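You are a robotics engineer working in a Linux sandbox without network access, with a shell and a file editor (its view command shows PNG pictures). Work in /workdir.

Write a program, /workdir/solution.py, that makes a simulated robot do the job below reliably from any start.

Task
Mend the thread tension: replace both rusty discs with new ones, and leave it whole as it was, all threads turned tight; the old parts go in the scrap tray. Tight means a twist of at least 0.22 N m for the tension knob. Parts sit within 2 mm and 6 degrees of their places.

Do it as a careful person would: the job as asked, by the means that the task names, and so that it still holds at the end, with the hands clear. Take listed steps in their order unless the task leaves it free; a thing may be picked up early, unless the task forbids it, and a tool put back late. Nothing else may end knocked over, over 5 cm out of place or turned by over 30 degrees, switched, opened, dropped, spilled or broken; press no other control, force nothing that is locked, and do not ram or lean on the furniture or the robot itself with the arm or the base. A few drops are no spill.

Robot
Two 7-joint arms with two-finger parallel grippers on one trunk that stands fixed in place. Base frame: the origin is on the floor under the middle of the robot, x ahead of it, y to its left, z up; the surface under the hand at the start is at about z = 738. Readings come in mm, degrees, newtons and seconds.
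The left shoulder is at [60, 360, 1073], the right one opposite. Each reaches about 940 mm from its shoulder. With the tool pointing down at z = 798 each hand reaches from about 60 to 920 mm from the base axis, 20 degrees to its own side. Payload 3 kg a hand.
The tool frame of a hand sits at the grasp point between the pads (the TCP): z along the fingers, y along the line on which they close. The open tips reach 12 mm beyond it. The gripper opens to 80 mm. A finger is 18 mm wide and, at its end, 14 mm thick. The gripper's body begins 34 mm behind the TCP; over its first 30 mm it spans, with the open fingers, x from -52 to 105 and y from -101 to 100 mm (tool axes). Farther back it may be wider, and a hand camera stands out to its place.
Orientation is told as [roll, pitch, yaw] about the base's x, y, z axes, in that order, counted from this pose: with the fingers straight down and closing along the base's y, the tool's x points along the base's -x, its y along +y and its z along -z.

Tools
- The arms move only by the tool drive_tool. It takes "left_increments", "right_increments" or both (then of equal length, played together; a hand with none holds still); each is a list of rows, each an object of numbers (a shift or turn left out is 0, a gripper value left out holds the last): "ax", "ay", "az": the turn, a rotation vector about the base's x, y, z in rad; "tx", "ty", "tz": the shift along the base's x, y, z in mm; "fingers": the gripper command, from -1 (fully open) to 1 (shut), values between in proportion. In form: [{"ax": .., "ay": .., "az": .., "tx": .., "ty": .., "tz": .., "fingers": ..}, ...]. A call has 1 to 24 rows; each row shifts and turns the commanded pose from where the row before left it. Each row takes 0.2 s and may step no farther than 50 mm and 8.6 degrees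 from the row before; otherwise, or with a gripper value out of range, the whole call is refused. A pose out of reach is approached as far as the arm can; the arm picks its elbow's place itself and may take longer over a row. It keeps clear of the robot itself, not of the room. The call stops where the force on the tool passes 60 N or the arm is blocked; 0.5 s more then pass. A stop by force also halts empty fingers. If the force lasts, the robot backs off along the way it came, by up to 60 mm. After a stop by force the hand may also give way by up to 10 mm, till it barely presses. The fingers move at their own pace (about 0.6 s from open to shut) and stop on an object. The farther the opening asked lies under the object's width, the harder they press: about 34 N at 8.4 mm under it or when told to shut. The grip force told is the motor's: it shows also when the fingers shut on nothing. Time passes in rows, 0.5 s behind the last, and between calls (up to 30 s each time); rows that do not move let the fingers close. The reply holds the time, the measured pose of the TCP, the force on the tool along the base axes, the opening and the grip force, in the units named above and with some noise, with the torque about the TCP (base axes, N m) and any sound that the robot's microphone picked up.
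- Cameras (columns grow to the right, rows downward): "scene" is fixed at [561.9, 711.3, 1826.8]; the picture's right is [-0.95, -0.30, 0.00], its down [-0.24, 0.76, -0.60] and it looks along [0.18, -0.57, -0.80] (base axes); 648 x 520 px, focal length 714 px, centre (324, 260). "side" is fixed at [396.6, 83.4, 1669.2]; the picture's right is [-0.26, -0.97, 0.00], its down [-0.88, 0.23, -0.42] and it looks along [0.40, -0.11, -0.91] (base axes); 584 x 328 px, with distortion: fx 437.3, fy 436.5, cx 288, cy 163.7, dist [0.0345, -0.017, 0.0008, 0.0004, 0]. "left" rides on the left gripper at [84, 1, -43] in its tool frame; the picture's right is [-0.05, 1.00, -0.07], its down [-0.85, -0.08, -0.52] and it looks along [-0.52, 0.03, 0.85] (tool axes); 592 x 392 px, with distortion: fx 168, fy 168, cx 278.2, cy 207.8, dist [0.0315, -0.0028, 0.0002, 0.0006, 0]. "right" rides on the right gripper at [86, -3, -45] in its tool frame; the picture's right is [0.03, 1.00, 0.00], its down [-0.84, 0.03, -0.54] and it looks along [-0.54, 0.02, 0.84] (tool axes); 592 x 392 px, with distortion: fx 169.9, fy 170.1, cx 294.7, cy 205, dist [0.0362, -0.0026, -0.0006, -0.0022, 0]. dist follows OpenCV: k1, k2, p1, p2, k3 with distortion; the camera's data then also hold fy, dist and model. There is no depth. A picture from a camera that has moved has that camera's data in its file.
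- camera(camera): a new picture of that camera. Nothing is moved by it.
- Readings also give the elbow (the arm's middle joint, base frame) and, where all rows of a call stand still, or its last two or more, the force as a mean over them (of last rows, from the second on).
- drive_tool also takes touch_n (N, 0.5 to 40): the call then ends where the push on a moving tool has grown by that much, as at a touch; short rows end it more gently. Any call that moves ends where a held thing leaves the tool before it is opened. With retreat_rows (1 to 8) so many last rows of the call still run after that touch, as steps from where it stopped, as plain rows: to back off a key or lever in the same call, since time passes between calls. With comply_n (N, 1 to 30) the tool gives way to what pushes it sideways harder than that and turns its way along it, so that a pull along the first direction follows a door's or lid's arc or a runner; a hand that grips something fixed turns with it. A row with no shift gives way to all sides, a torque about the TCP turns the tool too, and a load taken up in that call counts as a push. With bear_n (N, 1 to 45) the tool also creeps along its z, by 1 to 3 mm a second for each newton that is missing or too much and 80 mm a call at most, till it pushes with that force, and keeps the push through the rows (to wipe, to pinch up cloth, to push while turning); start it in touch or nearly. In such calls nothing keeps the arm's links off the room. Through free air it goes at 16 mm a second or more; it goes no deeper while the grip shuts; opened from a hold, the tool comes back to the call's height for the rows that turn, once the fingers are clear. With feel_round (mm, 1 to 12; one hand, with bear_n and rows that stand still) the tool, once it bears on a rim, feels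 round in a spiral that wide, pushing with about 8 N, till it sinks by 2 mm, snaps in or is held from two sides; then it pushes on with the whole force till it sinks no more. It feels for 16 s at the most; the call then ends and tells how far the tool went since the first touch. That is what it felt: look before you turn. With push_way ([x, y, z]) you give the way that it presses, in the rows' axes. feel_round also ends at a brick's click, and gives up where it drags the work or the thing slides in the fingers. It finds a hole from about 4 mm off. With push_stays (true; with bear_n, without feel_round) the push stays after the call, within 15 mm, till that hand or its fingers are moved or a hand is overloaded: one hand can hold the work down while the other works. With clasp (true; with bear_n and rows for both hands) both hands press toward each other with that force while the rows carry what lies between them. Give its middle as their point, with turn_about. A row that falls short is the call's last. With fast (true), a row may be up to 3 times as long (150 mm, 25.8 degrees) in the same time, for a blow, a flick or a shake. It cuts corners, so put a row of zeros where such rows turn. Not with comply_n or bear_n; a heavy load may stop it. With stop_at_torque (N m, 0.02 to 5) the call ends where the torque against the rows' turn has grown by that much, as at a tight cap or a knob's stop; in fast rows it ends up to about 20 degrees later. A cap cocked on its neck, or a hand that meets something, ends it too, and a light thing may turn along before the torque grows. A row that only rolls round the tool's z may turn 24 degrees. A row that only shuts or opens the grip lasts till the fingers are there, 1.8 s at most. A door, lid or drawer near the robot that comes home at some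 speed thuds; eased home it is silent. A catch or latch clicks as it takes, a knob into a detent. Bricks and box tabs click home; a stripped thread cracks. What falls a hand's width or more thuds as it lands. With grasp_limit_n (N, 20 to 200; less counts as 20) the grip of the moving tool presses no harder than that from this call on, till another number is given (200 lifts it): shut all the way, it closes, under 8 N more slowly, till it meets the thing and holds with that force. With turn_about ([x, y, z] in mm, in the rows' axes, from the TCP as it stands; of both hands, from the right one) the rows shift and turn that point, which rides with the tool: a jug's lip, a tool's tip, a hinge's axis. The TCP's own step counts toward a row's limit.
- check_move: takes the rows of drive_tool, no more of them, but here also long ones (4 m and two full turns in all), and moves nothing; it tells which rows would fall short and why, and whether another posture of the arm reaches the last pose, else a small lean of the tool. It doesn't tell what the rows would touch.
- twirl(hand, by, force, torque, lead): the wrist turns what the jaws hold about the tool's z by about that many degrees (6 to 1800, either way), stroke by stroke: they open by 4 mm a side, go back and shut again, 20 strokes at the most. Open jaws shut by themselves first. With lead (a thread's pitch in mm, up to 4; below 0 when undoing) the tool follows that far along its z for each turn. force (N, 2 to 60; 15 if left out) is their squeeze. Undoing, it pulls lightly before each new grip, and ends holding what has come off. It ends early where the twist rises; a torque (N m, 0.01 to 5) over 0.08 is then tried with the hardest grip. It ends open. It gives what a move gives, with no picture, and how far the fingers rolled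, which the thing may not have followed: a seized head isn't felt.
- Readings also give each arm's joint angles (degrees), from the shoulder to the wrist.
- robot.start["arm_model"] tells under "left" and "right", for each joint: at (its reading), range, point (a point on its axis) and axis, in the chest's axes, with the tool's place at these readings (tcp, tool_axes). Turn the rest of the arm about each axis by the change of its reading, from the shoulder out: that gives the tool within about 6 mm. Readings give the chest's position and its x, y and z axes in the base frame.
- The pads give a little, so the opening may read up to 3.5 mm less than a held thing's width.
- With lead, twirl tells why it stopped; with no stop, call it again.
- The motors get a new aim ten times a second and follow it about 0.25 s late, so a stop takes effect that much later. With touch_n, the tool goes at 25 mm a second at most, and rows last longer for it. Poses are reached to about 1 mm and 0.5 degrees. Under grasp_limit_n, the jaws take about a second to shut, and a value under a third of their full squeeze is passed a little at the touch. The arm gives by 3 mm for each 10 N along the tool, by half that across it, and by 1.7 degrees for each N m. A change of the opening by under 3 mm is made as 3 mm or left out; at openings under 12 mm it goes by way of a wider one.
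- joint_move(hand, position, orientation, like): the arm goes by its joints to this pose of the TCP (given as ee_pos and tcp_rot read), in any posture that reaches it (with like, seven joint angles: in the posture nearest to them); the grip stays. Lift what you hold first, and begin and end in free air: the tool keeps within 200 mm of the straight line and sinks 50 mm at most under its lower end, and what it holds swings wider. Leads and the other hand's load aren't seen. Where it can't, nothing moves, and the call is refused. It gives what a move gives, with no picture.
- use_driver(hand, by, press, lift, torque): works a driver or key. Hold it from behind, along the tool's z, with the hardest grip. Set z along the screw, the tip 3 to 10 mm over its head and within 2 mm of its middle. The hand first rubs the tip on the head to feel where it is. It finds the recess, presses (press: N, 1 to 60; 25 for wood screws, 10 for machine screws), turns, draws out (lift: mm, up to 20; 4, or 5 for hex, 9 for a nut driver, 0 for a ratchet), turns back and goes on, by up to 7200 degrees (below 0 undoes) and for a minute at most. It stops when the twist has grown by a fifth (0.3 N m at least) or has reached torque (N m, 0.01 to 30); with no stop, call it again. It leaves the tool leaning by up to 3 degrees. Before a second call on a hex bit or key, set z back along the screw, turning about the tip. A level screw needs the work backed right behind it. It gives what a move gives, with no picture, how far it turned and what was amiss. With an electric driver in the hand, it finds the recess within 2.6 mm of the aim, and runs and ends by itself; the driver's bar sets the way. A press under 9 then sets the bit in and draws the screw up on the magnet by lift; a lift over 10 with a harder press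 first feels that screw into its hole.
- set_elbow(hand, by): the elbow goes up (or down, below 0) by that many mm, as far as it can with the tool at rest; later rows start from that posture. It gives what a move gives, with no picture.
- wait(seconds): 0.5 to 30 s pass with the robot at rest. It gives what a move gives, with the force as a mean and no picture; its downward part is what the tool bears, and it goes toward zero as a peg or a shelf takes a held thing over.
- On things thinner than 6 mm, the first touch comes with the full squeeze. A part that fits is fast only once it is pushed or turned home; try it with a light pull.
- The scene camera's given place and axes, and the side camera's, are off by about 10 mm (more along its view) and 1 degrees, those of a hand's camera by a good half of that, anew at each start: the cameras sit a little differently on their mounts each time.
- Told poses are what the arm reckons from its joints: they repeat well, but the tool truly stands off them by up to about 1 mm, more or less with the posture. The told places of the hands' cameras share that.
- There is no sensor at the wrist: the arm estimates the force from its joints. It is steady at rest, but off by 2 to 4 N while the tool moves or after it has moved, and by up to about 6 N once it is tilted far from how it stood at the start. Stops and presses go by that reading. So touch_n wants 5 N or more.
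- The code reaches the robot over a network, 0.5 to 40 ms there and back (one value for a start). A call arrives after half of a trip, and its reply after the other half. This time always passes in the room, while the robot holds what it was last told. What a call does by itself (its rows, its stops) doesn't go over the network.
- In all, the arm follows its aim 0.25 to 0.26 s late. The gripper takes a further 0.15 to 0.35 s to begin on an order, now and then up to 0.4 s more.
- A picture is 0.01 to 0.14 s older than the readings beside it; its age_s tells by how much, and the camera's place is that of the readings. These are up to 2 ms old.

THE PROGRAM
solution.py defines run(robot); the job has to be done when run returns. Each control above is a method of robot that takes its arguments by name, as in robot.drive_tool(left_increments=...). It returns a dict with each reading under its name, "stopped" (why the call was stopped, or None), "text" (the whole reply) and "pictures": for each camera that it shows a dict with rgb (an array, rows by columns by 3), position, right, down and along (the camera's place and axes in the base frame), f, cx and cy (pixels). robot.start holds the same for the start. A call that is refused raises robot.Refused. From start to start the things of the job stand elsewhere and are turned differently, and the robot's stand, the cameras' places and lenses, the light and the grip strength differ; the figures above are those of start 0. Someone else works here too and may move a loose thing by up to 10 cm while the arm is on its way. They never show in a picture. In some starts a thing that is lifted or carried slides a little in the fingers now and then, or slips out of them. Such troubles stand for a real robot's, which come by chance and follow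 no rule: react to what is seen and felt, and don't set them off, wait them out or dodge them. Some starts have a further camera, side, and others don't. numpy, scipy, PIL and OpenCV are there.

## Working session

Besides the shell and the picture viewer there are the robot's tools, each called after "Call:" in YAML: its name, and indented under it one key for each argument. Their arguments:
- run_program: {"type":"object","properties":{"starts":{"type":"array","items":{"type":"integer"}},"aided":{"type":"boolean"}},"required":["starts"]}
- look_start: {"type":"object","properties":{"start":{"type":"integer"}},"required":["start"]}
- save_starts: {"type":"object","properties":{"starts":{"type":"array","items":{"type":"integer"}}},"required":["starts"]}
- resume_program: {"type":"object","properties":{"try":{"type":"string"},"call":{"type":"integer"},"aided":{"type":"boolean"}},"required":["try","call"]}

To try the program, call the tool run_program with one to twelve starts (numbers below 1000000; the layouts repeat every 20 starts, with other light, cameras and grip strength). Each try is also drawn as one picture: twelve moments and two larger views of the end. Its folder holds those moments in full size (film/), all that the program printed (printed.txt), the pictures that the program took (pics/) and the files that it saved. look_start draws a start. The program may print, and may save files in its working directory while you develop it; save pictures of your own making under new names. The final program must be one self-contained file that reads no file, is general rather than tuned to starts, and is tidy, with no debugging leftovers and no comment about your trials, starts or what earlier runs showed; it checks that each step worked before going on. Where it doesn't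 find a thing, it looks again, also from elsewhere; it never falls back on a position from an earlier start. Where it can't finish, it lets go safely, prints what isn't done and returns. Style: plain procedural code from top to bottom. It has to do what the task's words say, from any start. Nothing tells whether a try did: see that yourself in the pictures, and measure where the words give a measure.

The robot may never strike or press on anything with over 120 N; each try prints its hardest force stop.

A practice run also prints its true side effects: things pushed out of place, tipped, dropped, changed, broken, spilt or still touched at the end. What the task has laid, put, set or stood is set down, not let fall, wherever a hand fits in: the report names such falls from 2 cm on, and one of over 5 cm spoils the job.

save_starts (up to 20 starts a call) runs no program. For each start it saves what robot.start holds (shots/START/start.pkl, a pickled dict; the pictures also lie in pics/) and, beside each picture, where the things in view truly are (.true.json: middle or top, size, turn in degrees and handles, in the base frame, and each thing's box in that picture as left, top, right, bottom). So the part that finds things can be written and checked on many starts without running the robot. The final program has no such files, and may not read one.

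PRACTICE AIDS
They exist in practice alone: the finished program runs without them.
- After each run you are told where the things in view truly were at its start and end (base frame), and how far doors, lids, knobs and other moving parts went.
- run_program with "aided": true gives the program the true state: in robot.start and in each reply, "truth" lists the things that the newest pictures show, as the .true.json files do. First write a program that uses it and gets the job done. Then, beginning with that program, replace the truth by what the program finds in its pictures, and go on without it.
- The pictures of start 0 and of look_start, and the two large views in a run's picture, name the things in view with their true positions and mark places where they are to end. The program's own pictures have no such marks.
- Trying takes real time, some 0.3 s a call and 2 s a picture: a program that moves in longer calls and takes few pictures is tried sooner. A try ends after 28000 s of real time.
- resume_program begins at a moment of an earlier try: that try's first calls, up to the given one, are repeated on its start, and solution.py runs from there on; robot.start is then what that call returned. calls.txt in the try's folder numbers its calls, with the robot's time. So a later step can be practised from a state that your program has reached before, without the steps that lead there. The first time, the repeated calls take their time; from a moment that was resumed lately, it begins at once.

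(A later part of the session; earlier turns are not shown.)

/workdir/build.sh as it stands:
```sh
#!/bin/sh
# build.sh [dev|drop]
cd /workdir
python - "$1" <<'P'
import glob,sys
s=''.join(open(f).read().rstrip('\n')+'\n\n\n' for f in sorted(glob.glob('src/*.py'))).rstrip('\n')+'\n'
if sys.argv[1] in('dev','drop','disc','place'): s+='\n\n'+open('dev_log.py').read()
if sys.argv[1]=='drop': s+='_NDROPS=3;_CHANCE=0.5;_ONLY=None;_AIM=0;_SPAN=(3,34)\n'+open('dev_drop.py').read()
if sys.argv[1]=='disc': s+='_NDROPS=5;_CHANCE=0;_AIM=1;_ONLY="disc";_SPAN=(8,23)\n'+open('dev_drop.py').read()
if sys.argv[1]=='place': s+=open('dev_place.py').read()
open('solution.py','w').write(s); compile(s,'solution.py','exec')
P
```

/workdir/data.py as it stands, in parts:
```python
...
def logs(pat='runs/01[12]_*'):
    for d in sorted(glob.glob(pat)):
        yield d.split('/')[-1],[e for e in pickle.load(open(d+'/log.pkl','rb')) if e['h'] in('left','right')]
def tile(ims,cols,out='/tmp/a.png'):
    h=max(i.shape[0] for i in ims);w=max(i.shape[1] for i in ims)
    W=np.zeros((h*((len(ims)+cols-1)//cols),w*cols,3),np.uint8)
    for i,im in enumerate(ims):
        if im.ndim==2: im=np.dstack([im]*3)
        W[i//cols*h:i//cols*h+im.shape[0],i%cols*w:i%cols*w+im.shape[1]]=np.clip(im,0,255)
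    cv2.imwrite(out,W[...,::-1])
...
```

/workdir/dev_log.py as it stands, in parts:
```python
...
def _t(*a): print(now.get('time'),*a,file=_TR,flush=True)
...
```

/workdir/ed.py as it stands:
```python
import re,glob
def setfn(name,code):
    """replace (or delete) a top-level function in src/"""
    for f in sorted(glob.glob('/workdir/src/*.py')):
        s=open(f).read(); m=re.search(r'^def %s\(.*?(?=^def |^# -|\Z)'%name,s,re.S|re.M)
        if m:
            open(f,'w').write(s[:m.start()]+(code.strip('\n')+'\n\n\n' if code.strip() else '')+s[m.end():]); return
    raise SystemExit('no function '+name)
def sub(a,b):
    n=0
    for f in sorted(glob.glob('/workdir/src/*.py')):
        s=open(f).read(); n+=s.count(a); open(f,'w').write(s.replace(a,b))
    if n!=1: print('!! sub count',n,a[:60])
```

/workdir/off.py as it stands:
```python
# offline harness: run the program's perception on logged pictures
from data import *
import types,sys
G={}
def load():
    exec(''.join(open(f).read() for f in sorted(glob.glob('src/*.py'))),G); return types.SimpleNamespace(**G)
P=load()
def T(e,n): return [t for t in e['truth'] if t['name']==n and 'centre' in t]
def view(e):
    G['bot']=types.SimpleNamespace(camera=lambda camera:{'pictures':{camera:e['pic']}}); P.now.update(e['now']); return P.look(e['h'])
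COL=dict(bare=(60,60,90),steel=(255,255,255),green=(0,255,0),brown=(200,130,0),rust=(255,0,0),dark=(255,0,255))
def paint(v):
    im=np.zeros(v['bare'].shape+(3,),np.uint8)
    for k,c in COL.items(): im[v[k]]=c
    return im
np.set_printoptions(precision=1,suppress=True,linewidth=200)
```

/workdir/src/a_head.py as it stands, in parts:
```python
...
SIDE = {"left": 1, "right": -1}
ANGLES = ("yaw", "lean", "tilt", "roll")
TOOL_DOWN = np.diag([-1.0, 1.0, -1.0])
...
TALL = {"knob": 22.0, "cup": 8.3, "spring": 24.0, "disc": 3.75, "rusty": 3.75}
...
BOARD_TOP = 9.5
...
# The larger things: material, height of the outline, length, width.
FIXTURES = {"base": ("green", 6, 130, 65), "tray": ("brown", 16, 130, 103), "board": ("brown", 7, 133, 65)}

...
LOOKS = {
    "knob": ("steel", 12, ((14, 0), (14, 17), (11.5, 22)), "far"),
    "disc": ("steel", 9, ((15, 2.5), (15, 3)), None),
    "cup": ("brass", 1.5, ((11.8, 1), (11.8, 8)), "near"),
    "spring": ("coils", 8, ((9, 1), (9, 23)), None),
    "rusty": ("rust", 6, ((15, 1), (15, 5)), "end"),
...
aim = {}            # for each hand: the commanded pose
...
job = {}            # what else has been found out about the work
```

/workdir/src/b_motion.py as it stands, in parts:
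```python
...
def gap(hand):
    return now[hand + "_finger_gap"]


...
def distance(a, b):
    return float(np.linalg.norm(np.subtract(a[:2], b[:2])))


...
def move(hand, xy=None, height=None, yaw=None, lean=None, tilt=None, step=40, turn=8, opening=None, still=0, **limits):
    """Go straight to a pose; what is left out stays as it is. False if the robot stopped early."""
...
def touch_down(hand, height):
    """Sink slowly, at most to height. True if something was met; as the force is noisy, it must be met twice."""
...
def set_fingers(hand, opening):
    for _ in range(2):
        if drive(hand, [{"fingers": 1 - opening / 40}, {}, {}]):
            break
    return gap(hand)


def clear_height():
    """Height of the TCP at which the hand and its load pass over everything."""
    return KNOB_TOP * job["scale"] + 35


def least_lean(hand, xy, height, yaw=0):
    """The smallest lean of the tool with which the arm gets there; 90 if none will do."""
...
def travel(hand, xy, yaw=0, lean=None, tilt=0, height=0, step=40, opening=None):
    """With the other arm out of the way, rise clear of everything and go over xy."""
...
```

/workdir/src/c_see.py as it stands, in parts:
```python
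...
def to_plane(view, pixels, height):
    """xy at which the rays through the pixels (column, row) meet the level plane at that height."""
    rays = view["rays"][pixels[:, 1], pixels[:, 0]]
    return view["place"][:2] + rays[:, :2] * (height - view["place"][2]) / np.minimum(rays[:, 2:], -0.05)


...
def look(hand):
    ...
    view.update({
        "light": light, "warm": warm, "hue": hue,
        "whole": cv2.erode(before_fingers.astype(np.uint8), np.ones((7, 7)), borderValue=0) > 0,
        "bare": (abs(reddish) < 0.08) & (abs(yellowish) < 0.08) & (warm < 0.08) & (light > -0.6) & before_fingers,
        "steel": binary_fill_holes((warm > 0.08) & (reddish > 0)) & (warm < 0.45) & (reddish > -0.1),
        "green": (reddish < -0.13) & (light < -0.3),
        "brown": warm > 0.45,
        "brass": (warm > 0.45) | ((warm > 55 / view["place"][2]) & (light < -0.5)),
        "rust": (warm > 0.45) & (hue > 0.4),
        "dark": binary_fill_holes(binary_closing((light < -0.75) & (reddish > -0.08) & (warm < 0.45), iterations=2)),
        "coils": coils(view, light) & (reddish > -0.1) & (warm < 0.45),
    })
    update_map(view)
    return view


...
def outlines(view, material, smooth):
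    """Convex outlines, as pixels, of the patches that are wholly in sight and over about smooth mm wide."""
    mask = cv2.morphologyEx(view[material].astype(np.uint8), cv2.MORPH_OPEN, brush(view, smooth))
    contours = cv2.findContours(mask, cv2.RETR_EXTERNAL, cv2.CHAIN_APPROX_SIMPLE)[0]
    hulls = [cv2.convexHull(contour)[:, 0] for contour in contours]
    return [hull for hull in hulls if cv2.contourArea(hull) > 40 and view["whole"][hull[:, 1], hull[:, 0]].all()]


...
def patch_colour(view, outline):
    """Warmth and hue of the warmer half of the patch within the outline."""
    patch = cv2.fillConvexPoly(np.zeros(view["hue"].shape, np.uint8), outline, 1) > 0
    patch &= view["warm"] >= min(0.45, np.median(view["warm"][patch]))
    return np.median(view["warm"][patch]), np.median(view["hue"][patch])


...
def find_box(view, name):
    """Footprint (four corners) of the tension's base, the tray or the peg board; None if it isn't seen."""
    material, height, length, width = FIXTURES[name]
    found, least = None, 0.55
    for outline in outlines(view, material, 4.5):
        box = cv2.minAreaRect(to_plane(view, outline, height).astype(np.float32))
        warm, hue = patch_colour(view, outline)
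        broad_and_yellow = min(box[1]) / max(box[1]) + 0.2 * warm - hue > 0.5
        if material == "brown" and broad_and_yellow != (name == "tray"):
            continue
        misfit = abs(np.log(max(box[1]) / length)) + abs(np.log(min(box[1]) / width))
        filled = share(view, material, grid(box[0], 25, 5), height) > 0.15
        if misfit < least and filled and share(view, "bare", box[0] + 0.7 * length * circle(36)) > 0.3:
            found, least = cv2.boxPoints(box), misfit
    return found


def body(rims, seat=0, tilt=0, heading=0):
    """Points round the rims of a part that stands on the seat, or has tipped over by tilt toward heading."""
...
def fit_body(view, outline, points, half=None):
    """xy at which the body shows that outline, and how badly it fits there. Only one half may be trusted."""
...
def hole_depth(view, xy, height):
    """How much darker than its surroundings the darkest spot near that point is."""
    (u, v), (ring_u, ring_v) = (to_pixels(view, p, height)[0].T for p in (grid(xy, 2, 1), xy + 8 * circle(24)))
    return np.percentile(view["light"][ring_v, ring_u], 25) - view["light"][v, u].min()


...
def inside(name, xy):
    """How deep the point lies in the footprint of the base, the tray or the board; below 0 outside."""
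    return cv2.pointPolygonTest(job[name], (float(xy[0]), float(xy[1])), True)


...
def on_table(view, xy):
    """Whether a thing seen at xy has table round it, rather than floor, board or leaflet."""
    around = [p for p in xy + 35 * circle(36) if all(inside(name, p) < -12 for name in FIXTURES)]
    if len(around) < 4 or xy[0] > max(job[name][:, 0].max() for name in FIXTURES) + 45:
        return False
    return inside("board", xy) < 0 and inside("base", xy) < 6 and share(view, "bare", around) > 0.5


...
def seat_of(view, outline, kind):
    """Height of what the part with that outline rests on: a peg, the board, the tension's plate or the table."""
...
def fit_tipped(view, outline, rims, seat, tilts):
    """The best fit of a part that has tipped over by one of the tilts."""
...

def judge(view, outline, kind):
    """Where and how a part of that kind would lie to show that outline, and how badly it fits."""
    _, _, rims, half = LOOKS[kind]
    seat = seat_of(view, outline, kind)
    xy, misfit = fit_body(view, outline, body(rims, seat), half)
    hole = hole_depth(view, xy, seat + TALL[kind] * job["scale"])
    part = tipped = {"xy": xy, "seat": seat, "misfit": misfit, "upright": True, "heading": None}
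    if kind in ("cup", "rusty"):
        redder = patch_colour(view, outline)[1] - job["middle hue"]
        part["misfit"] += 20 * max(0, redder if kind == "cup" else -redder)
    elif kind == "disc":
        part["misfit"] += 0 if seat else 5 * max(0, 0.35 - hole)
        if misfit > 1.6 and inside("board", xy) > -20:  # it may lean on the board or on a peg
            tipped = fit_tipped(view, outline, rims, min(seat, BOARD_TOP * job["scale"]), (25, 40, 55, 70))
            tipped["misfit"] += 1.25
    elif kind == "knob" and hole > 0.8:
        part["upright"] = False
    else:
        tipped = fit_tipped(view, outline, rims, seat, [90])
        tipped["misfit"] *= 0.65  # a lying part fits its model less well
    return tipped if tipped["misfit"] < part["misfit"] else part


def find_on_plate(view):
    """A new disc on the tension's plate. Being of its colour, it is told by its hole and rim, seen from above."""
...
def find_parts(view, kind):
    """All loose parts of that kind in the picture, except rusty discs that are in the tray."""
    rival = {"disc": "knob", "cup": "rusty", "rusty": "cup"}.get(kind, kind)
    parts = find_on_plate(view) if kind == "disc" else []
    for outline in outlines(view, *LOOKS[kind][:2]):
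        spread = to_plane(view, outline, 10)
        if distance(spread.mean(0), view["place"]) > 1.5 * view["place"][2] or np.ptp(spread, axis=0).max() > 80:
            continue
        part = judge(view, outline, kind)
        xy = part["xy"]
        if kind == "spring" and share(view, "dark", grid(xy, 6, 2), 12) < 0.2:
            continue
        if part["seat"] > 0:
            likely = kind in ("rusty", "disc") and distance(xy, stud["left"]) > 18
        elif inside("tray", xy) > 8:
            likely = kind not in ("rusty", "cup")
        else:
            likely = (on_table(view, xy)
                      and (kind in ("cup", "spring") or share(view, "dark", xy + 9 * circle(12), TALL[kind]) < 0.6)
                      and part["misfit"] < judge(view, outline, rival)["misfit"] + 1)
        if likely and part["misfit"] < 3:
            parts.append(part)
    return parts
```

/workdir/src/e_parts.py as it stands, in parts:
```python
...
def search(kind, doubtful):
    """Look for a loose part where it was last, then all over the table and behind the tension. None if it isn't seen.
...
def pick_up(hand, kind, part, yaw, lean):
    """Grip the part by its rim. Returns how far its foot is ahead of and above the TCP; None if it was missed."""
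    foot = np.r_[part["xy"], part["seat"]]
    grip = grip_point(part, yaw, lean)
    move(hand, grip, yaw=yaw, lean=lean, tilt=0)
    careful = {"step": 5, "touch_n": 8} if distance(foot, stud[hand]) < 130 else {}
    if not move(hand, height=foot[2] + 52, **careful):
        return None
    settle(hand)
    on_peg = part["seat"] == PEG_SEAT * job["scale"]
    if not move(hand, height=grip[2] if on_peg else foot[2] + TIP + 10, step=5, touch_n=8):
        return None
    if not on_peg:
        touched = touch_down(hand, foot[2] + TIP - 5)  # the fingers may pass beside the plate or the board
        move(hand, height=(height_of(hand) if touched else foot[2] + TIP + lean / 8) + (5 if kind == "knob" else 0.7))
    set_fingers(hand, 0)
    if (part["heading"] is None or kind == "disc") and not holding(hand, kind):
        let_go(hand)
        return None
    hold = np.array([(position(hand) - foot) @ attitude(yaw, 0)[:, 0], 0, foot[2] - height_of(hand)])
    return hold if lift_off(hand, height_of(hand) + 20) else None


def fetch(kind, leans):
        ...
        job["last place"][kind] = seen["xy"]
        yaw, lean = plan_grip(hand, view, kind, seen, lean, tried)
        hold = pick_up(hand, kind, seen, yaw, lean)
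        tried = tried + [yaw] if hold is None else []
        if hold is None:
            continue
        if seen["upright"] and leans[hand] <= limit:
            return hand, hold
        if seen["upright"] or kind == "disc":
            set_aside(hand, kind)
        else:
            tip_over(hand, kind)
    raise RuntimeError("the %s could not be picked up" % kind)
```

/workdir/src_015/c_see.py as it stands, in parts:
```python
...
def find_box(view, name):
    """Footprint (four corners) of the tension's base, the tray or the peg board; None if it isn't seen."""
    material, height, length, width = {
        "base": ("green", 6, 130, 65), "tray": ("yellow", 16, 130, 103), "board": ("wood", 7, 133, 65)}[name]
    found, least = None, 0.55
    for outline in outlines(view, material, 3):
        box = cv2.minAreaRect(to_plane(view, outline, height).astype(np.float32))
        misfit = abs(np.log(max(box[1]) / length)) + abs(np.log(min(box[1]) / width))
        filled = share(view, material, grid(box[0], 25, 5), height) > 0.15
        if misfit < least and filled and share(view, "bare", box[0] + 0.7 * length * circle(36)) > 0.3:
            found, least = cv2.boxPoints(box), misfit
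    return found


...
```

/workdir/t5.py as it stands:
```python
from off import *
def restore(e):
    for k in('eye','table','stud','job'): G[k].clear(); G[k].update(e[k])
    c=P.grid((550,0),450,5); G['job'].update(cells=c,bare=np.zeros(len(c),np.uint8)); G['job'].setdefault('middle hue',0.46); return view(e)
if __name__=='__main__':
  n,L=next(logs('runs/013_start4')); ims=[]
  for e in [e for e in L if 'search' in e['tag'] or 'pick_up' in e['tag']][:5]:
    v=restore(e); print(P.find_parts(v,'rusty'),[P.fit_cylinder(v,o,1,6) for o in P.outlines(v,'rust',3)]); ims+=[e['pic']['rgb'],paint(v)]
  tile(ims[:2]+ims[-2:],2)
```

```bash
cd /workdir && cat data.py && cat > t40.py <<'E'
from t5 import *
n,L=next(logs('runs/057_start272')); ims=[]
for i,e in enumerate(L):
    v=restore(e)
    fb=P.find_box(v,'tray')
    if fb is not None:
        s=np.linalg.norm(np.diff(fb,axis=0),axis=1)[:2]
        print(i,e['tag'][:20],fb.mean(0),s,[ (t['name'][:5],np.round(t['centre']),t['tilt']) for t in e['truth'] if 'centre' in t and ('tray' in t['name'] or 'rust' in t['name'] or 'old' in t['name'])])
print([t for t in e['truth'] if 'tray' in t['name']])
e=[e for e in L if 'both_in' in e['tag']][0]; v=restore(e)
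print([t for t in e['truth'] if 'tray' in t['name']])
tile([e['pic']['rgb'],paint(v)],2)
E
python t40.py
```

```text
import pickle,glob,numpy as np,cv2
def logs(pat='runs/01[12]_*'):
    for d in sorted(glob.glob(pat)):
        yield d.split('/')[-1],[e for e in pickle.load(open(d+'/log.pkl','rb')) if e['h'] in('left','right')]
def tile(ims,cols,out='/tmp/a.png'):
    h=max(i.shape[0] for i in ims);w=max(i.shape[1] for i in ims)
    W=np.zeros((h*((len(ims)+cols-1)//cols),w*cols,3),np.uint8)
    for i,im in enumerate(ims):
        if im.ndim==2: im=np.dstack([im]*3)
        W[i//cols*h:i//cols*h+im.shape[0],i%cols*w:i%cols*w+im.shape[1]]=np.clip(im,0,255)
    cv2.imwrite(out,W[...,::-1])
def lab(im,t):
    im=np.ascontiguousarray(np.clip(im,0,255).astype(np.uint8)); cv2.putText(im,t,(2,12),0,.4,(255,255,0)); return im
0 survey [607.3 105.1] [100.5 127.6] [('rusty', array([659., -76., 795.]), 0), ('rusty', array([659., -76., 799.]), 0), ('scrap', array([610., 116., 746.]), 0)]
3 survey [608.5 121.3] [100.5 138.5] [('rusty', array([659., -76., 795.]), 0), ('rusty', array([659., -76., 799.]), 0), ('scrap', array([610., 116., 746.]), 0)]
13 search<fetch<scrap_s [612.4 118.2] [100.1 140.2] [('rusty', array([ 653., -140.,  744.]), 0), ('rusty', array([ 653., -140.,  748.]), 0), ('scrap', array([610., 116., 746.]), 0)]
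16 search<fetch<scrap_s [612.4 118.2] [100.4 140.2] [('rusty', array([ 653., -140.,  744.]), 0), ('rusty', array([ 653., -140.,  748.]), 0), ('scrap', array([610., 116., 746.]), 0)]
17 search<fetch<scrap_s [613.2 117. ] [ 99.9 127.3] [('rusty', array([ 653., -140.,  744.]), 0), ('rusty', array([ 653., -140.,  748.]), 0), ('scrap', array([610., 116., 746.]), 0)]
29 lay_in_tray<scrap_st [614.8 117.2] [109.5 135.5] [('rusty', array([ 658., -163.,  740.]), 16), ('rusty', array([520., 117., 877.]), 10), ('scrap', array([611., 116., 746.]), 0)]
34 lay_in_tray<scrap_st [610.8 120.6] [120.  135.6] [('rusty', array([521., 118., 877.]), 10), ('rusty', array([544., 119., 749.]), 70), ('scrap', array([611., 116., 746.]), 0)]
36 search<fetch<scrap_s [613.1 121.6] [104.6 140.8] [('rusty', array([610., 121., 740.]), 0), ('rusty', array([544., 119., 749.]), 70), ('scrap', array([612., 118., 746.]), 0)]
37 search<fetch<scrap_s [612.5 121. ] [106.9 127.7] [('rusty', array([610., 121., 740.]), 0), ('rusty', array([544., 119., 749.]), 70), ('scrap', array([612., 118., 746.]), 0)]
44 both_in_tray [610.1 121.1] [112.1 127. ] [('rusty', array([610., 121., 740.]), 0), ('rusty', array([544., 119., 749.]), 70), ('scrap', array([612., 118., 746.]), 0)]
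50 search<fetch<fit [612.9 121.5] [104.4 140.5] [('rusty', array([610., 121., 740.]), 0), ('rusty', array([544., 119., 749.]), 70), ('scrap', array([612., 118., 746.]), 0)]
53 search<fetch<fit [613.2 121.6] [104.3 140.9] [('rusty', array([610., 121., 740.]), 0), ('rusty', array([544., 119., 749.]), 70), ('scrap', array([612., 118., 746.]), 0)]
54 search<fetch<fit [612.7 121.2] [107.  127.6] [('rusty', array([610., 121., 740.]), 0), ('rusty', array([544., 119., 749.]), 70), ('scrap', array([612., 118., 746.]), 0)]
63 search<fetch<fit [612.8 121.5] [104.2 140.7] [('rusty', array([610., 121., 740.]), 0), ('rusty', array([544., 119., 749.]), 70), ('scrap', array([612., 118., 746.]), 0)]
64 search<fetch<fit [612.4 121.2] [106.8 127.5] [('rusty', array([610., 121., 740.]), 0), ('rusty', array([544., 119., 749.]), 70), ('scrap', array([612., 118., 746.]), 0)]
[{'name': 'scrap tray', 'top': [612.0, 118.0, 738.0], 'size': [115.0, 89.0], 'yaw': -132.0}, {'name': 'scrap tray', 'centre': [612.0, 118.0, 746.0], 'size': [120.0, 94.0, 23.0], 'yaw': -132.0, 'tilt': 0, 'foot_top_z': [734.0, 757.0]}]
[{'name': 'scrap tray', 'top': [612.0, 118.0, 738.0], 'size': [115.0, 89.0], 'yaw': -132.0}, {'name': 'scrap tray', 'centre': [612.0, 118.0, 746.0], 'size': [120.0, 94.0, 23.0], 'yaw': -132.0, 'tilt': 0, 'foot_top_z': [734.0, 757.0]}]
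```

View /tmp/a.png

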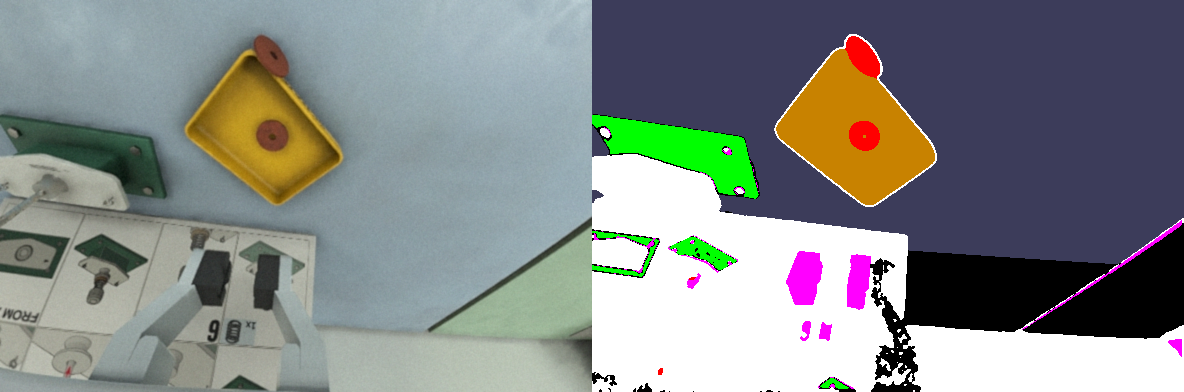

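```bash
cd /workdir && cp -r src src_057 && python - <<'E'
from ed import *
sub('"tray": ("brown", 16, 130, 103)','"tray": ("yellow", 16, 130, 103)')
sub('''        "rust": (warm > 0.45) & (hue > 0.4),
''','''        "yellow": (warm > 0.45) & (hue < 0.4),
        "rust": (warm > 0.45) & (hue > 0.4),
''')
sub('''if material == "brown" and broad_and_yellow != (name == "tray"):''','''if name != "base" and broad_and_yellow != (name == "tray"):''')
E
cat > t41.py <<'E'
from t5 import *
n,L=next(logs('runs/057_start272')); ims=[]
for i,e in enumerate(L):
    if i not in(29,34,35,36,37,38,44,50): continue
    v=restore(e)
    fb=P.find_box(v,'tray')
    if fb is not None: print(i,e['tag'][:20],fb.mean(0),np.linalg.norm(np.diff(fb,axis=0),axis=1)[:2], P.inside('tray',(544,119)))
    print('   ',v['place'],P.find_parts(v,'rusty'))
    for o in P.outlines(v,'rust',6):
        p=P.judge(v,o,'rusty')
        if P.distance(p['xy'],(544,119))<40: print('      ',p,P.inside('tray',p['xy']),P.on_table(v,p['xy']),P.inside('tray',P.to_plane(v,o,8).mean(0)))
E
python t41.py
```

```text
29 lay_in_tray<scrap_st [614.8 117.2] [109.5 135.5] 1.196651661872425
    [427.1 107.9 177.1] []
34 lay_in_tray<scrap_st [615.  116.9] [109.4 135.3] 0.5174896048215364
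    [428.7 109.7 176.9] []
       {'xy': array([560.5, 123.5]), 'seat': 0, 'misfit': 2.8961414245756845, 'upright': True, 'heading': None} 9.754463574853203 True 5.2671540334740605
    [543.  -84.4 191.9] []
36 search<fetch<scrap_s [614.5 120.2] [100.5 140.6] -1.5132647351930018
    [453.6 -85.2 278.4] []
       {'xy': array([557.4, 138.7]), 'seat': 0, 'misfit': 7.590856608339392, 'upright': True, 'heading': None} -4.67289452550585 True -4.490020699149491
37 search<fetch<scrap_s [615.2 118.7] [ 99.8 127.4] -3.1426039250929936
    [543.4  84.6 218.7] []
       {'xy': array([553.2, 130.3]), 'seat': 0, 'misfit': 6.87650014291261, 'upright': True, 'heading': None} -3.917356747660852 True -4.111514942823215
    [314.  215.3 286.3] []
       {'xy': array([553.6, 114.2]), 'seat': 0, 'misfit': 0.9566599418218165, 'upright': True, 'heading': None} 14.781075502817082 True 9.369535151406485
44 both_in_tray [613.7 117.9] [102.1 126.9] -1.6070917723346743
    [526.2 136.5 199.7] []
       {'xy': array([550.3, 124.3]), 'seat': 0, 'misfit': 4.779699023802081, 'upright': True, 'heading': None} -0.4771574971440877 True -1.2536282250909083
50 search<fetch<fit [614.4 120.1] [100.3 140.4] -1.5216279787352718
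    [452.9 -85.2 279.1] []
       {'xy': array([554.1, 135.1]), 'seat': 0, 'misfit': 7.411797392248487, 'upright': True, 'heading': None} -4.802654148005737 True -4.225205299350552
```

```bash
cd /workdir && diff -r src src_057; cat > t42.py <<'E'
from t5 import *
n,L=next(logs('runs/057_start272')); ims=[]
for i,e in enumerate(L):
    if i not in(34,36,37,38,44,50): continue
    v=restore(e)
    for o in P.outlines(v,'rust',6):
        p=P.judge(v,o,'rusty')
        if P.distance(p['xy'],(544,119))<40:
            t=P.fit_tipped(v,o,P.LOOKS['rusty'][2],0,(25,40,55,70)); print(i,round(p['misfit'],1),t,round(P.inside('tray',t['xy']),1), round(P.judge(v,o,'cup')['misfit'],1))
E
python t42.py
```

```text
diff -r src/a_head.py src_057/a_head.py
42c42
< FIXTURES = {"base": ("green", 6, 130, 65), "tray": ("yellow", 16, 130, 103), "board": ("brown", 7, 133, 65)}
---
> FIXTURES = {"base": ("green", 6, 130, 65), "tray": ("brown", 16, 130, 103), "board": ("brown", 7, 133, 65)}
diff -r src/c_see.py src_057/c_see.py
75d74
<         "yellow": (warm > 0.45) & (hue < 0.4),
132c131
<         if name != "base" and broad_and_yellow != (name == "tray"):
---
>         if material == "brown" and broad_and_yellow != (name == "tray"):
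34 2.9 {'xy': array([547.9, 119.3]), 'seat': 0, 'misfit': 0.6255610147762161, 'upright': False, 'heading': -80} 3.2 5.4
36 7.6 {'xy': array([544.9, 121.8]), 'seat': 0, 'misfit': 2.937055218974691, 'upright': False, 'heading': 150} -2.7 9.7
37 6.9 {'xy': array([544.3, 119.7]), 'seat': 0, 'misfit': 0.9046136516844425, 'upright': False, 'heading': 140} -3.4 7.3
38 1.0 {'xy': array([547.5, 115.5]), 'seat': 0, 'misfit': 0.9721838503712474, 'upright': False, 'heading': -120} 9.5 6.2
44 4.8 {'xy': array([544. , 118.8]), 'seat': 0, 'misfit': 0.5830218794702628, 'upright': False, 'heading': -40} -1.4 7.5
50 7.4 {'xy': array([544.4, 122. ]), 'seat': 0, 'misfit': 4.187094559502845, 'upright': False, 'heading': 160} -3.2 9.3
```

```bash
cd /workdir && python - <<'E'
from ed import *
setfn('judge','''
def judge(view, outline, kind):
    """Where and how a part of that kind would lie to show that outline, and how badly it fits."""
    _, _, rims, half = LOOKS[kind]
    seat = seat_of(view, outline, kind)
    xy, misfit = fit_body(view, outline, body(rims, seat), half)
    hole = hole_depth(view, xy, seat + TALL[kind] * job["scale"])
    part = tipped = {"xy": xy, "seat": seat, "misfit": misfit, "upright": True, "heading": None}
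    if kind in ("cup", "rusty"):
        redder = patch_colour(view, outline)[1] - job["middle hue"]
        part["misfit"] += 20 * max(0, redder if kind == "cup" else -redder)
    elif kind == "disc":
        part["misfit"] += 0 if seat else 5 * max(0, 0.35 - hole)
    elif kind == "knob" and hole > 0.8:
        part["upright"] = False
    else:
        tipped = fit_tipped(view, outline, rims, seat, [90])
        tipped["misfit"] *= 0.65  # a lying part fits its model less well
    may_lean = {"disc": inside("board", xy) > -20, "rusty": abs(inside("tray", xy)) < 12}.get(kind)
    if may_lean and misfit > 1.6:
        tipped = fit_tipped(view, outline, rims, min(seat, BOARD_TOP * job["scale"]), (25, 40, 55, 70))
        tipped["misfit"] += 1.25
    return tipped if tipped["misfit"] < part["misfit"] else part
''')
sub('''ANGLES = (''','''DISCS = ("disc", "rusty")  # the new ones and the old
ANGLES = (''')
sub('''likely = kind in ("rusty", "disc") and''','''likely = kind in DISCS and''')
sub('''if (part["heading"] is None or kind == "disc") and not''','''if (part["heading"] is None or kind in DISCS) and not''')
sub('''if seen["upright"] or kind == "disc":''','''if seen["upright"] or kind in DISCS:''')
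E
cat > dev_lean.py <<'E'
# leave the old discs on the outer rim of the tray, so that they lean there
_rng=np.random.default_rng(); _left=[2]
def fit(kind,seat): raise RuntimeError('scrap ok')
_lay0=lay_in_tray
def lay_in_tray(hand):
    if not _left[0]: return _lay0(hand)
    _left[0]-=1
    c=job['tray']; m=c.mean(0); sides=sorted(((c[i]+c[i-1])/2 for i in range(4)),key=lambda p:p[0])[:2]
    p=sides[_rng.integers(2)]; out=(p-m)/distance(p,m); to=p+out*_rng.uniform(-3,4)
    yaw=float(np.degrees(np.arctan2(-out[1],-out[0]))); lean=min(aim[hand]['lean'],30)
    if least_lean(hand,to,40,yaw)>lean: lean=least_lean(hand,to,40,yaw)
    if lean>30: return _lay0(hand)
    travel(hand,to,yaw,lean,step=20); move(hand,height=50,step=20); touch_down(hand,20); _t('* DROP left the tool lean',to)
    set_fingers(hand,gap(hand)+10); move(hand,height=clear_height())
E
sed -i "s/if sys.argv\[1\] in('dev','drop','disc','place')/if sys.argv[1] in('dev','drop','disc','place','lean')/; s|^if sys.argv\[1\]=='place'.*|&\nif sys.argv[1]=='lean': s+=open('dev_lean.py').read()|" build.sh && cat build.sh | tail -6
cat > t43.py <<'E'
# tray footprint: yellow mask against the earlier brown mask, on all logs
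from t5 import *
import multiprocessing as mp,re
cv2.setNumThreads(1)
def f(d):
    n,L=next(logs(d)); o=[]
    for i,e in enumerate(L[:24]):
        if not e['tag'].startswith(('survey','lay_in','both')): continue
        try: v=restore(e)
        except Exception: continue
        r=[]
        for m in('brown','yellow'):
            P.FIXTURES['tray']=(m,16,130,103); r.append(P.find_box(v,'tray'))
        o.append((n,i,e['tag'][:6],r[0] is not None,r[1] is not None,P.distance(r[0].mean(0),r[1].mean(0)) if r[0] is not None and r[1] is not None else -1))
    return o
if __name__=='__main__':
    D={re.search(r'start(\d+)',x)[1]:x[:-8] for x in sorted(glob.glob('runs/0[3-5]*/log.pkl'))}
    with mp.Pool(2) as p: R=sum(p.map(f,list(D.values()),1),[])
    import collections
    print(len(D),collections.Counter((r[3],r[4]) for r in R)); print(sorted([r for r in R if r[5]>1.5 or r[3]!=r[4]],key=lambda r:-r[5])[:30])
E
time python t43.py
```

```text
if sys.argv[1]=='drop': s+='_NDROPS=3;_CHANCE=0.5;_ONLY=None;_AIM=0;_SPAN=(3,34)\n'+open('dev_drop.py').read()
if sys.argv[1]=='disc': s+='_NDROPS=5;_CHANCE=0;_AIM=1;_ONLY="disc";_SPAN=(8,23)\n'+open('dev_drop.py').read()
if sys.argv[1]=='place': s+=open('dev_place.py').read()
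if sys.argv[1]=='lean': s+=open('dev_lean.py').read()
open('solution.py','w').write(s); compile(s,'solution.py','exec')
P
59 Counter({(True, True): 188, (False, False): 114, (False, True): 2})
[('056_start277', 18, 'lay_in', False, True, -1), ('057_start274', 18, 'lay_in', False, True, -1)]
real	0m9.967s
user	0m17.009s
sys	0m2.363s
```

```bash
cd /workdir && ./build.sh lean && tail -3 solution.py
```

```text
    if lean>30: return _lay0(hand)
    travel(hand,to,yaw,lean,step=20); move(hand,height=50,step=20); touch_down(hand,20); _t('* DROP left the tool lean',to)
    set_fingers(hand,gap(hand)+10); move(hand,height=clear_height())
```

Call:
run_program:
  starts: [272,241,244,246,249,250]
  aided: true

```text
start 272: the program ran to its end; ended at 1031 s after 674 calls; force stops 0; side effects: none; picture: runs/058_start272/film.png
truly, at the start (base frame, mm): tension disc middle [582.0, -275.0, 756.0], turned -78.0 degrees; tension disc middle [610.0, -338.0, 756.0], turned 131.0 degrees; spring cup middle [659.0, -76.0, 805.0], turned -94.0 degrees; tension spring middle [659.0, -76.0, 817.0], turned -94.0 degrees; tension knob middle [659.0, -76.0, 842.0], turned -48.0 degrees; rusty disc middle [659.0, -76.0, 795.0], turned -94.0 degrees; rusty disc middle [659.0, -76.0, 799.0], turned -94.0 degrees; scrap tray top [610.0, 116.0, 738.0], turned -132.0 degrees; scrap tray middle [610.0, 116.0, 746.0], turned -132.0 degrees; peg board middle [596.0, -306.0, 748.0], turned -66.0 degrees; leaflet middle [833.0, -22.0, 864.0], turned -93.0 degrees
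truly, at the end (base frame, mm): tension disc middle [582.0, -275.0, 756.0], turned -78.0 degrees; tension disc middle [610.0, -338.0, 756.0], turned 131.0 degrees; spring cup middle [480.0, -75.0, 738.0], turned -94.0 degrees; tension spring middle [479.0, -75.0, 751.0], turned -95.0 degrees; tension knob middle [480.0, 0.0, 745.0], turned -135.0 degrees; rusty disc middle [581.0, 116.0, 740.0], turned -126.0 degrees; rusty disc middle [513.0, 113.0, 749.0], turned 107.0 degrees; scrap tray top [578.0, 116.0, 738.0], turned -180.0 degrees; peg board middle [596.0, -306.0, 748.0], turned -66.0 degrees
Stopped: scrap ok
Not done: the rusty discs are not both in the scrap tray.
Not done: the tension is not whole and tight with two new discs.

start 241: the program ran to its end; ended at 555 s after 329 calls; force stops 0; side effects: none; picture: runs/058_start241/film.png
truly, at the start (base frame, mm): tension disc middle [834.0, -202.0, 756.0], turned -64.0 degrees; tension disc middle [846.0, -269.0, 756.0], turned -71.0 degrees; spring cup middle [782.0, 11.0, 805.0], turned -76.0 degrees; tension spring middle [782.0, 11.0, 818.0], turned -76.0 degrees; tension knob middle [782.0, 11.0, 843.0], turned 109.0 degrees; rusty disc middle [782.0, 11.0, 795.0], turned -76.0 degrees; rusty disc middle [782.0, 11.0, 799.0], turned -76.0 degrees; scrap tray top [706.0, 194.0, 739.0], turned -43.0 degrees; scrap tray middle [706.0, 194.0, 747.0], turned -43.0 degrees
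truly, at the end (base frame, mm): tension disc middle [834.0, -202.0, 756.0], turned -64.0 degrees; tension disc middle [846.0, -269.0, 756.0], turned -71.0 degrees; spring cup middle [600.0, 10.0, 739.0], turned -74.0 degrees; tension spring middle [600.0, 10.0, 752.0], turned -76.0 degrees; tension knob middle [600.0, 90.0, 746.0], turned -162.0 degrees; rusty disc middle [677.0, 146.0, 751.0], turned -90.0 degrees; rusty disc middle [732.0, 166.0, 741.0], turned 148.0 degrees; scrap tray top [729.0, 164.0, 739.0], turned -90.0 degrees
Stopped: scrap ok
Not done: the rusty discs are not both in the scrap tray.
Not done: the tension is not whole and tight with two new discs.

start 244: the program ran to its end; ended at 362 s after 209 calls; force stops 0; side effects: none; picture: runs/058_start244/film.png
truly, at the start (base frame, mm): tension disc middle [784.0, -242.0, 768.0], turned 109.0 degrees; tension disc middle [785.0, -309.0, 768.0], turned -69.0 degrees; spring cup middle [786.0, -96.0, 816.0], turned -89.0 degrees; tension spring middle [786.0, -96.0, 828.0], turned -89.0 degrees; tension knob middle [786.0, -97.0, 853.0], turned 141.0 degrees; rusty disc middle [786.0, -97.0, 806.0], turned -89.0 degrees; rusty disc middle [786.0, -97.0, 810.0], turned -89.0 degrees; scrap tray top [765.0, 106.0, 750.0], turned -87.0 degrees; scrap tray middle [765.0, 106.0, 758.0], turned -87.0 degrees
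truly, at the end (base frame, mm): tension disc middle [784.0, -242.0, 768.0], turned 109.0 degrees; tension disc middle [785.0, -309.0, 768.0], turned -69.0 degrees; spring cup middle [604.0, -95.0, 751.0], turned -89.0 degrees; tension spring middle [604.0, -95.0, 763.0], turned -89.0 degrees; tension knob middle [605.0, -15.0, 758.0], turned 46.0 degrees; rusty disc middle [758.0, 97.0, 752.0], turned -63.0 degrees; rusty disc middle [760.0, 98.0, 756.0], turned -63.0 degrees; scrap tray top [766.0, 106.0, 750.0], turned -88.0 degrees
Stopped: scrap ok
Not done: the tension is not whole and tight with two new discs.

start 246: the program ran to its end; ended at 467 s after 282 calls; force stops 0; side effects: none; picture: runs/058_start246/film.png
truly, at the start (base frame, mm): tension disc middle [555.0, -174.0, 751.0], turned 129.0 degrees; tension disc middle [591.0, -229.0, 751.0], turned -61.0 degrees; spring cup middle [724.0, 12.0, 799.0], turned -101.0 degrees; tension spring middle [724.0, 12.0, 811.0], turned -101.0 degrees; tension knob middle [724.0, 12.0, 834.0], turned 4.0 degrees; rusty disc middle [724.0, 12.0, 793.0], turned -101.0 degrees; scrap tray top [763.0, 265.0, 734.0], turned -115.0 degrees; peg board middle [573.0, -202.0, 744.0], turned -56.0 degrees; scrap tray middle [763.0, 265.0, 743.0], turned -115.0 degrees
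truly, at the end (base frame, mm): tension disc middle [555.0, -174.0, 751.0], turned 129.0 degrees; tension disc middle [591.0, -229.0, 751.0], turned -61.0 degrees; spring cup middle [545.0, 15.0, 735.0], turned -104.0 degrees; tension spring middle [545.0, 15.0, 747.0], turned -104.0 degrees; tension knob middle [545.0, 95.0, 741.0], turned -78.0 degrees; rusty disc middle [770.0, 264.0, 736.0], turned -92.0 degrees; rusty disc middle [772.0, 265.0, 740.0], turned 153.0 degrees; scrap tray top [771.0, 265.0, 734.0], turned -114.0 degrees; peg board middle [573.0, -202.0, 744.0], turned -56.0 degrees
Stopped: scrap ok
Not done: the tension is not whole and tight with two new discs.

start 249: the program ran to its end; ended at 586 s after 364 calls; force stops 0; side effects: none; picture: runs/058_start249/film.png
truly, at the start (base frame, mm): tension disc middle [654.0, 55.0, 761.0], turned 69.0 degrees; tension disc middle [628.0, -9.0, 761.0], turned 82.0 degrees; spring cup middle [714.0, 165.0, 810.0], turned -78.0 degrees; tension spring middle [714.0, 165.0, 823.0], turned -78.0 degrees; tension knob middle [714.0, 165.0, 847.0], turned -36.0 degrees; rusty disc middle [714.0, 165.0, 800.0], turned -78.0 degrees; rusty disc middle [714.0, 165.0, 804.0], turned -78.0 degrees; scrap tray top [600.0, 322.0, 743.0], turned -104.0 degrees; scrap tray middle [600.0, 322.0, 751.0], turned -104.0 degrees; peg board middle [641.0, 23.0, 753.0], turned -111.0 degrees
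truly, at the end (base frame, mm): tension disc middle [654.0, 55.0, 761.0], turned 69.0 degrees; tension disc middle [628.0, -9.0, 761.0], turned 82.0 degrees; spring cup middle [536.0, 160.0, 744.0], turned -78.0 degrees; tension spring middle [536.0, 160.0, 756.0], turned -78.0 degrees; tension knob middle [510.0, 225.0, 751.0], turned 53.0 degrees; rusty disc middle [555.0, 325.0, 755.0], turned -150.0 degrees; rusty disc middle [597.0, 284.0, 745.0], turned 106.0 degrees; scrap tray top [597.0, 289.0, 743.0], turned -150.0 degrees; scrap tray middle [597.0, 289.0, 751.0], turned -150.0 degrees
Stopped: scrap ok
Not done: the rusty discs are not both in the scrap tray.
Not done: the tension is not whole and tight with two new discs.

start 250: the program ran to its end; ended at 331 s after 192 calls; force stops 0; side effects: none; picture: runs/058_start250/film.png
truly, at the start (base frame, mm): tension disc middle [824.0, -113.0, 771.0], turned -81.0 degrees; tension disc middle [826.0, -181.0, 771.0], turned -97.0 degrees; spring cup middle [748.0, 55.0, 821.0], turned -79.0 degrees; tension spring middle [748.0, 55.0, 833.0], turned -79.0 degrees; tension knob middle [748.0, 55.0, 858.0], turned 55.0 degrees; rusty disc middle [748.0, 55.0, 810.0], turned -79.0 degrees; rusty disc middle [748.0, 55.0, 814.0], turned -79.0 degrees; scrap tray top [654.0, 241.0, 753.0], turned -65.0 degrees; scrap tray middle [654.0, 241.0, 762.0], turned -65.0 degrees; peg board middle [825.0, -147.0, 763.0], turned -89.0 degrees
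truly, at the end (base frame, mm): tension disc middle [824.0, -113.0, 771.0], turned -81.0 degrees; tension disc middle [826.0, -181.0, 771.0], turned -97.0 degrees; spring cup middle [566.0, 56.0, 754.0], turned -79.0 degrees; tension spring middle [566.0, 56.0, 766.0], turned -79.0 degrees; tension knob middle [565.0, 135.0, 761.0], turned -35.0 degrees; rusty disc middle [614.0, 215.0, 776.0], turned -53.0 degrees; rusty disc middle [614.0, 215.0, 780.0], turned -53.0 degrees; scrap tray top [655.0, 241.0, 753.0], turned -64.0 degrees; scrap tray middle [655.0, 241.0, 762.0], turned -64.0 degrees
Stopped: scrap ok
Not done: the tension is not whole and tight with two new discs.
```

```bash
cd /workdir && for s in 241 249; do echo == $s; awk '/DROP/{f=1} f' runs/058_start$s/trace.txt | grep -E 'DROP|plan_grip|pick_up \(|STOP|look_closely<.*rusty|both_in' | sed -E 's/(n_disc|ng_cup|spring|n_knob|_board)\[[^]]*\][0-9]* ?//g; s/\{view\}, rusty, //; s/ e \[[^]]*\]//; s/Tz.*STOP/STOP/' | cut -c1-210 | head -48; done
```

```text
== 241
270.9 * DROP left the tool lean [667.1 147.6]
285.6   l touch_down<probe<take_apart 22 [782.   11.1  73. ] [-0.1, -30.0, 0.2] F [-0.8, 1.5, 0.8] STOP stopped in row 19 (left hand): the force on the tool changed by as muc
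288.3   l touch_down<probe<take_apart 10 [781.9  11.2  73. ] [-0.1, -30.0, 0.2] F [-0.1, 0.9, 1.2] STOP stopped in row 7 (left hand): the force on the tool changed by as much
296.4 * plan_grip (left, {xy:[652.9 131.6] seat:0 misfit:0.71 upright:True heading:None}, 0, ()) -> (10, 0)
302.2   l touch_down<pick_up<fetch 8 [653.2 131.5  12.1] [0.0, 0.0, 9.9] F [-0.1, 0.4, 0.9] STOP stopped in row 8 (left hand): the force on the tool changed by as much
304.9   l touch_down<pick_up<fetch 7 [653.4 131.4  12.1] [0.0, 0.0, 9.9] F [0.1, -0.3, 1.8] STOP stopped in row 7 (left hand): the force on the tool changed by as much
308.5 * pick_up (left, rusty, {xy:[652.9 131.6] seat:0 misfit:0.71 upright:True heading:None}, 10, 0) -> [  0.2   0.  -12.2]
316.2   l touch_down<lay_in_tray<scrap_strays 15 [656.  239.7  36.5] [0.0, -0.1, -42.9] F [0.3, 0.1, 2.2] STOP stopped in row 8 (left hand): the force on the tool changed by as much
318.7   l touch_down<lay_in_tray<scrap_strays 12 [656.1 239.5  36.7] [0.0, -0.1, -42.9] F [-0.3, 0.5, 3.2] STOP stopped in row 6 (left hand): the force on the tool changed by as much
318.7 * DROP left the tool lean [655.9 239. ]
337.1 * plan_grip (left, {xy:[641.2 251.6] seat:0 misfit:0.45 upright:True heading:None}, 0, ()) -> (-20, 0)
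343.0   l touch_down<pick_up<fetch 8 [641.2 251.4  12.1] [0.1, -0.1, -20.1] F [-0.9, -0.1, 1.7] STOP stopped in row 8 (left hand): the force on the tool changed by as much
345.7   l touch_down<pick_up<fetch 7 [641.3 251.4  12.1] [0.1, 0.0, -20.0] F [-0.2, -0.9, 2.6] STOP stopped in row 7 (left hand): the force on the tool changed by as much
349.5 * pick_up (left, rusty, {xy:[641.2 251.6] seat:0 misfit:0.45 upright:True heading:None}, -20, 0) -> [ -0.    0.  -13.2]
361.3   l touch_down<lay_in_tray<lay_in_tray 24 [713.8 190.9  17.2] [0.1, -0.2, 0.0] F [0.6, -1.0, 2.2] STOP stopped in row 19 (left hand): the force on the tool changed by as muc
363.9   l touch_down<lay_in_tray<lay_in_tray 13 [713.8 191.   16.9] [0.1, -0.2, 0.0] F [-0.1, -0.7, 2.4] STOP stopped in row 7 (left hand): the force on the tool changed by as much
426.8 * plan_grip (left, {xy:[677.4 152.5] seat:0 misfit:1.83 upright:False heading:90}, 0, ()) -> (-90, 17)
434.5   l touch_down<pick_up<fetch 8 [678.8 154.4  17.8] [0.3, -16.9, -89.9] F [-0.7, 0.2, 1.5] STOP stopped in row 5 (left hand): the force on the tool changed by as much
437.0   l touch_down<pick_up<fetch 9 [678.2 154.4  17.7] [0.3, -16.9, -89.9] F [0.5, 0.7, 2.5] STOP stopped in row 6 (left hand): the force on the tool changed by as much
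447.1 * pick_up (left, rusty, {xy:[677.4 152.5] seat:0 misfit:1.83 upright:False heading:90}, -90, 17) -> None
550.9   l travel<both_in_tray 15 [729.9 165.1 151.8] [0.0, 0.0, 0.0] F [-0.4, -0.5, 1.6] Tz 0.15 g 12.7
551.6   l settle<travel<both_in_tray 1 [729.  165.6 151.8] [0.0, 0.0, 0.0] F [0.3, -0.5, 1.6] Tz 0.11 g 12.7
551.6 # pic 51 left both_in_tray y_disc[677,146,751]90 y_disc[732,166,741]180 p_tray[729,164,747] 
551.6 * both_in_tray () -> False
== 249
282.8 * DROP left the tool lean [546.8 330.1]
298.3   l touch_down<probe<take_apart 22 [714.4 165.1  73.4] [-0.2, -30.2, 0.1] F [-2.0, 0.2, 2.5] STOP stopped in row 19 (left hand): the force on the tool changed by as muc
300.7   l touch_down<probe<take_apart 10 [714.5 164.6  73.2] [0.1, -30.0, 0.0] F [-1.2, 0.0, 3.5] STOP stopped in row 6 (left hand): the force on the tool changed by as much
446.5 * plan_grip (left, {xy:[561.2 326.4] seat:0 misfit:1.83 upright:True heading:None}, 0, ()) -> (30, 0)
452.2   l touch_down<pick_up<fetch 8 [562.6 326.9  15.5] [0.0, 0.0, 29.7] F [-0.6, 0.5, 2.3] STOP stopped in row 6 (left hand): the force on the tool changed by as much
454.7   l touch_down<pick_up<fetch 8 [561.8 326.6  15.6] [0.0, 0.0, 29.7] F [-0.3, 0.0, 1.6] STOP stopped in row 6 (left hand): the force on the tool changed by as much
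464.8 * pick_up (left, rusty, {xy:[561.2 326.4] seat:0 misfit:1.83 upright:True heading:None}, 30, 0) -> None
470.9 * plan_grip (left, {xy:[465.2 488.3] seat:0 misfit:0.91 upright:True heading:None}, 0, (30)) -> (0, 0)
476.2   l touch_down<pick_up<fetch 8 [465.2 488.9  12. ] [0.0, -0.1, -0.1] F [-0.3, 0.4, 1.6] STOP stopped in row 8 (left hand): the force on the tool changed by as much
478.5   l touch_down<pick_up<fetch 6 [465.1 488.6  11.9] [0.0, 0.0, 0.0] F [-0.3, 0.3, 2.3] STOP stopped in row 5 (left hand): the force on the tool changed by as much
482.1 * pick_up (left, rusty, {xy:[465.2 488.3] seat:0 misfit:0.91 upright:True heading:None}, 0, 0) -> [  0.2   0.  -12.2]
489.8   l touch_down<lay_in_tray<scrap_strays 15 [552.3 331.5  43.2] [-0.1, -0.2, -14.8] F [-0.3, 0.6, 2.5] STOP stopped in row 6 (left hand): the force on the tool changed by as much
492.4   l touch_down<lay_in_tray<scrap_strays 16 [551.9 331.1  43.3] [-0.1, -0.2, -14.8] F [-1.2, -0.2, 1.1] STOP stopped in row 7 (left hand): the force on the tool changed by as much
492.4 * DROP left the tool lean [551.3 331.1]
502.8 * plan_grip (left, {xy:[546.  345.4] seat:0 misfit:0.45 upright:True heading:None}, 0, ()) -> (-30, 0)
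506.7   l pick_up<fetch<scrap_strays 6 [546.3 345.8  35. ] [0.0, 0.1, -30.2] F [-0.2, -0.1, 3.5] STOP stopped in row 6 (left hand): the force on the tool changed by as much
506.7 * pick_up (left, rusty, {xy:[546.  345.4] seat:0 misfit:0.45 upright:True heading:None}, -30, 0) -> None
512.5 * plan_grip (left, {xy:[546.6 345.5] seat:0 misfit:0.56 upright:True heading:None}, 0, (-30)) -> (-60, 0)
519.3   l touch_down<pick_up<fetch 8 [546.3 345.1  11.8] [0.0, 0.1, -60.3] F [-1.0, 1.0, 1.6] STOP stopped in row 8 (left hand): the force on the tool changed by as much
521.6   l touch_down<pick_up<fetch 6 [545.9 344.5  12. ] [0.1, 0.1, -60.2] F [-0.8, -0.1, 2.3] STOP stopped in row 5 (left hand): the force on the tool changed by as much
525.3 * pick_up (left, rusty, {xy:[546.6 345.5] seat:0 misfit:0.56 upright:True heading:None}, -60, 0) -> [ -0.4   0.  -12.4]
538.1   l touch_down<lay_in_tray<lay_in_tray 24 [598.7 284.2  16.2] [0.0, -0.2, 0.1] F [0.2, 0.3, 1.0] STOP stopped in row 20 (left hand): the force on the tool changed by as muc
540.6   l touch_down<lay_in_tray<lay_in_tray 12 [598.5 284.3  16. ] [0.0, -0.2, 0.1] F [0.6, 0.0, 1.0] STOP stopped in row 6 (left hand): the force on the tool changed by as much
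583.4   l travel<both_in_tray 15 [596.7 286.  152.1] [0.1, -0.1, -0.1] F [-0.4, 0.0, 0.8] Tz -0.1 g 13.2
583.4 # pic 62 left both_in_tray y_disc[555,325,755]90 y_disc[597,284,745]180 p_tray[597,289,751] 
583.4 * both_in_tray () -> False
```

```bash
cd /workdir && cat > t44.py <<'E'
from t5 import *
ims=[]
for s in(241,249,250):
    n,L=next(logs('runs/058_start%d'%s))
    E=[e for e in L if 'look_closely' in e['tag']][:3:2]+[e for e in L if 'both_in' in e['tag']]
    E=([E[-1]]*3+E)[-3:]
    ims+=[e['pic']['rgb'][:300,100:500] for e in E]
tile(ims,3)
E
python t44.py
```

```text
(no output)
```

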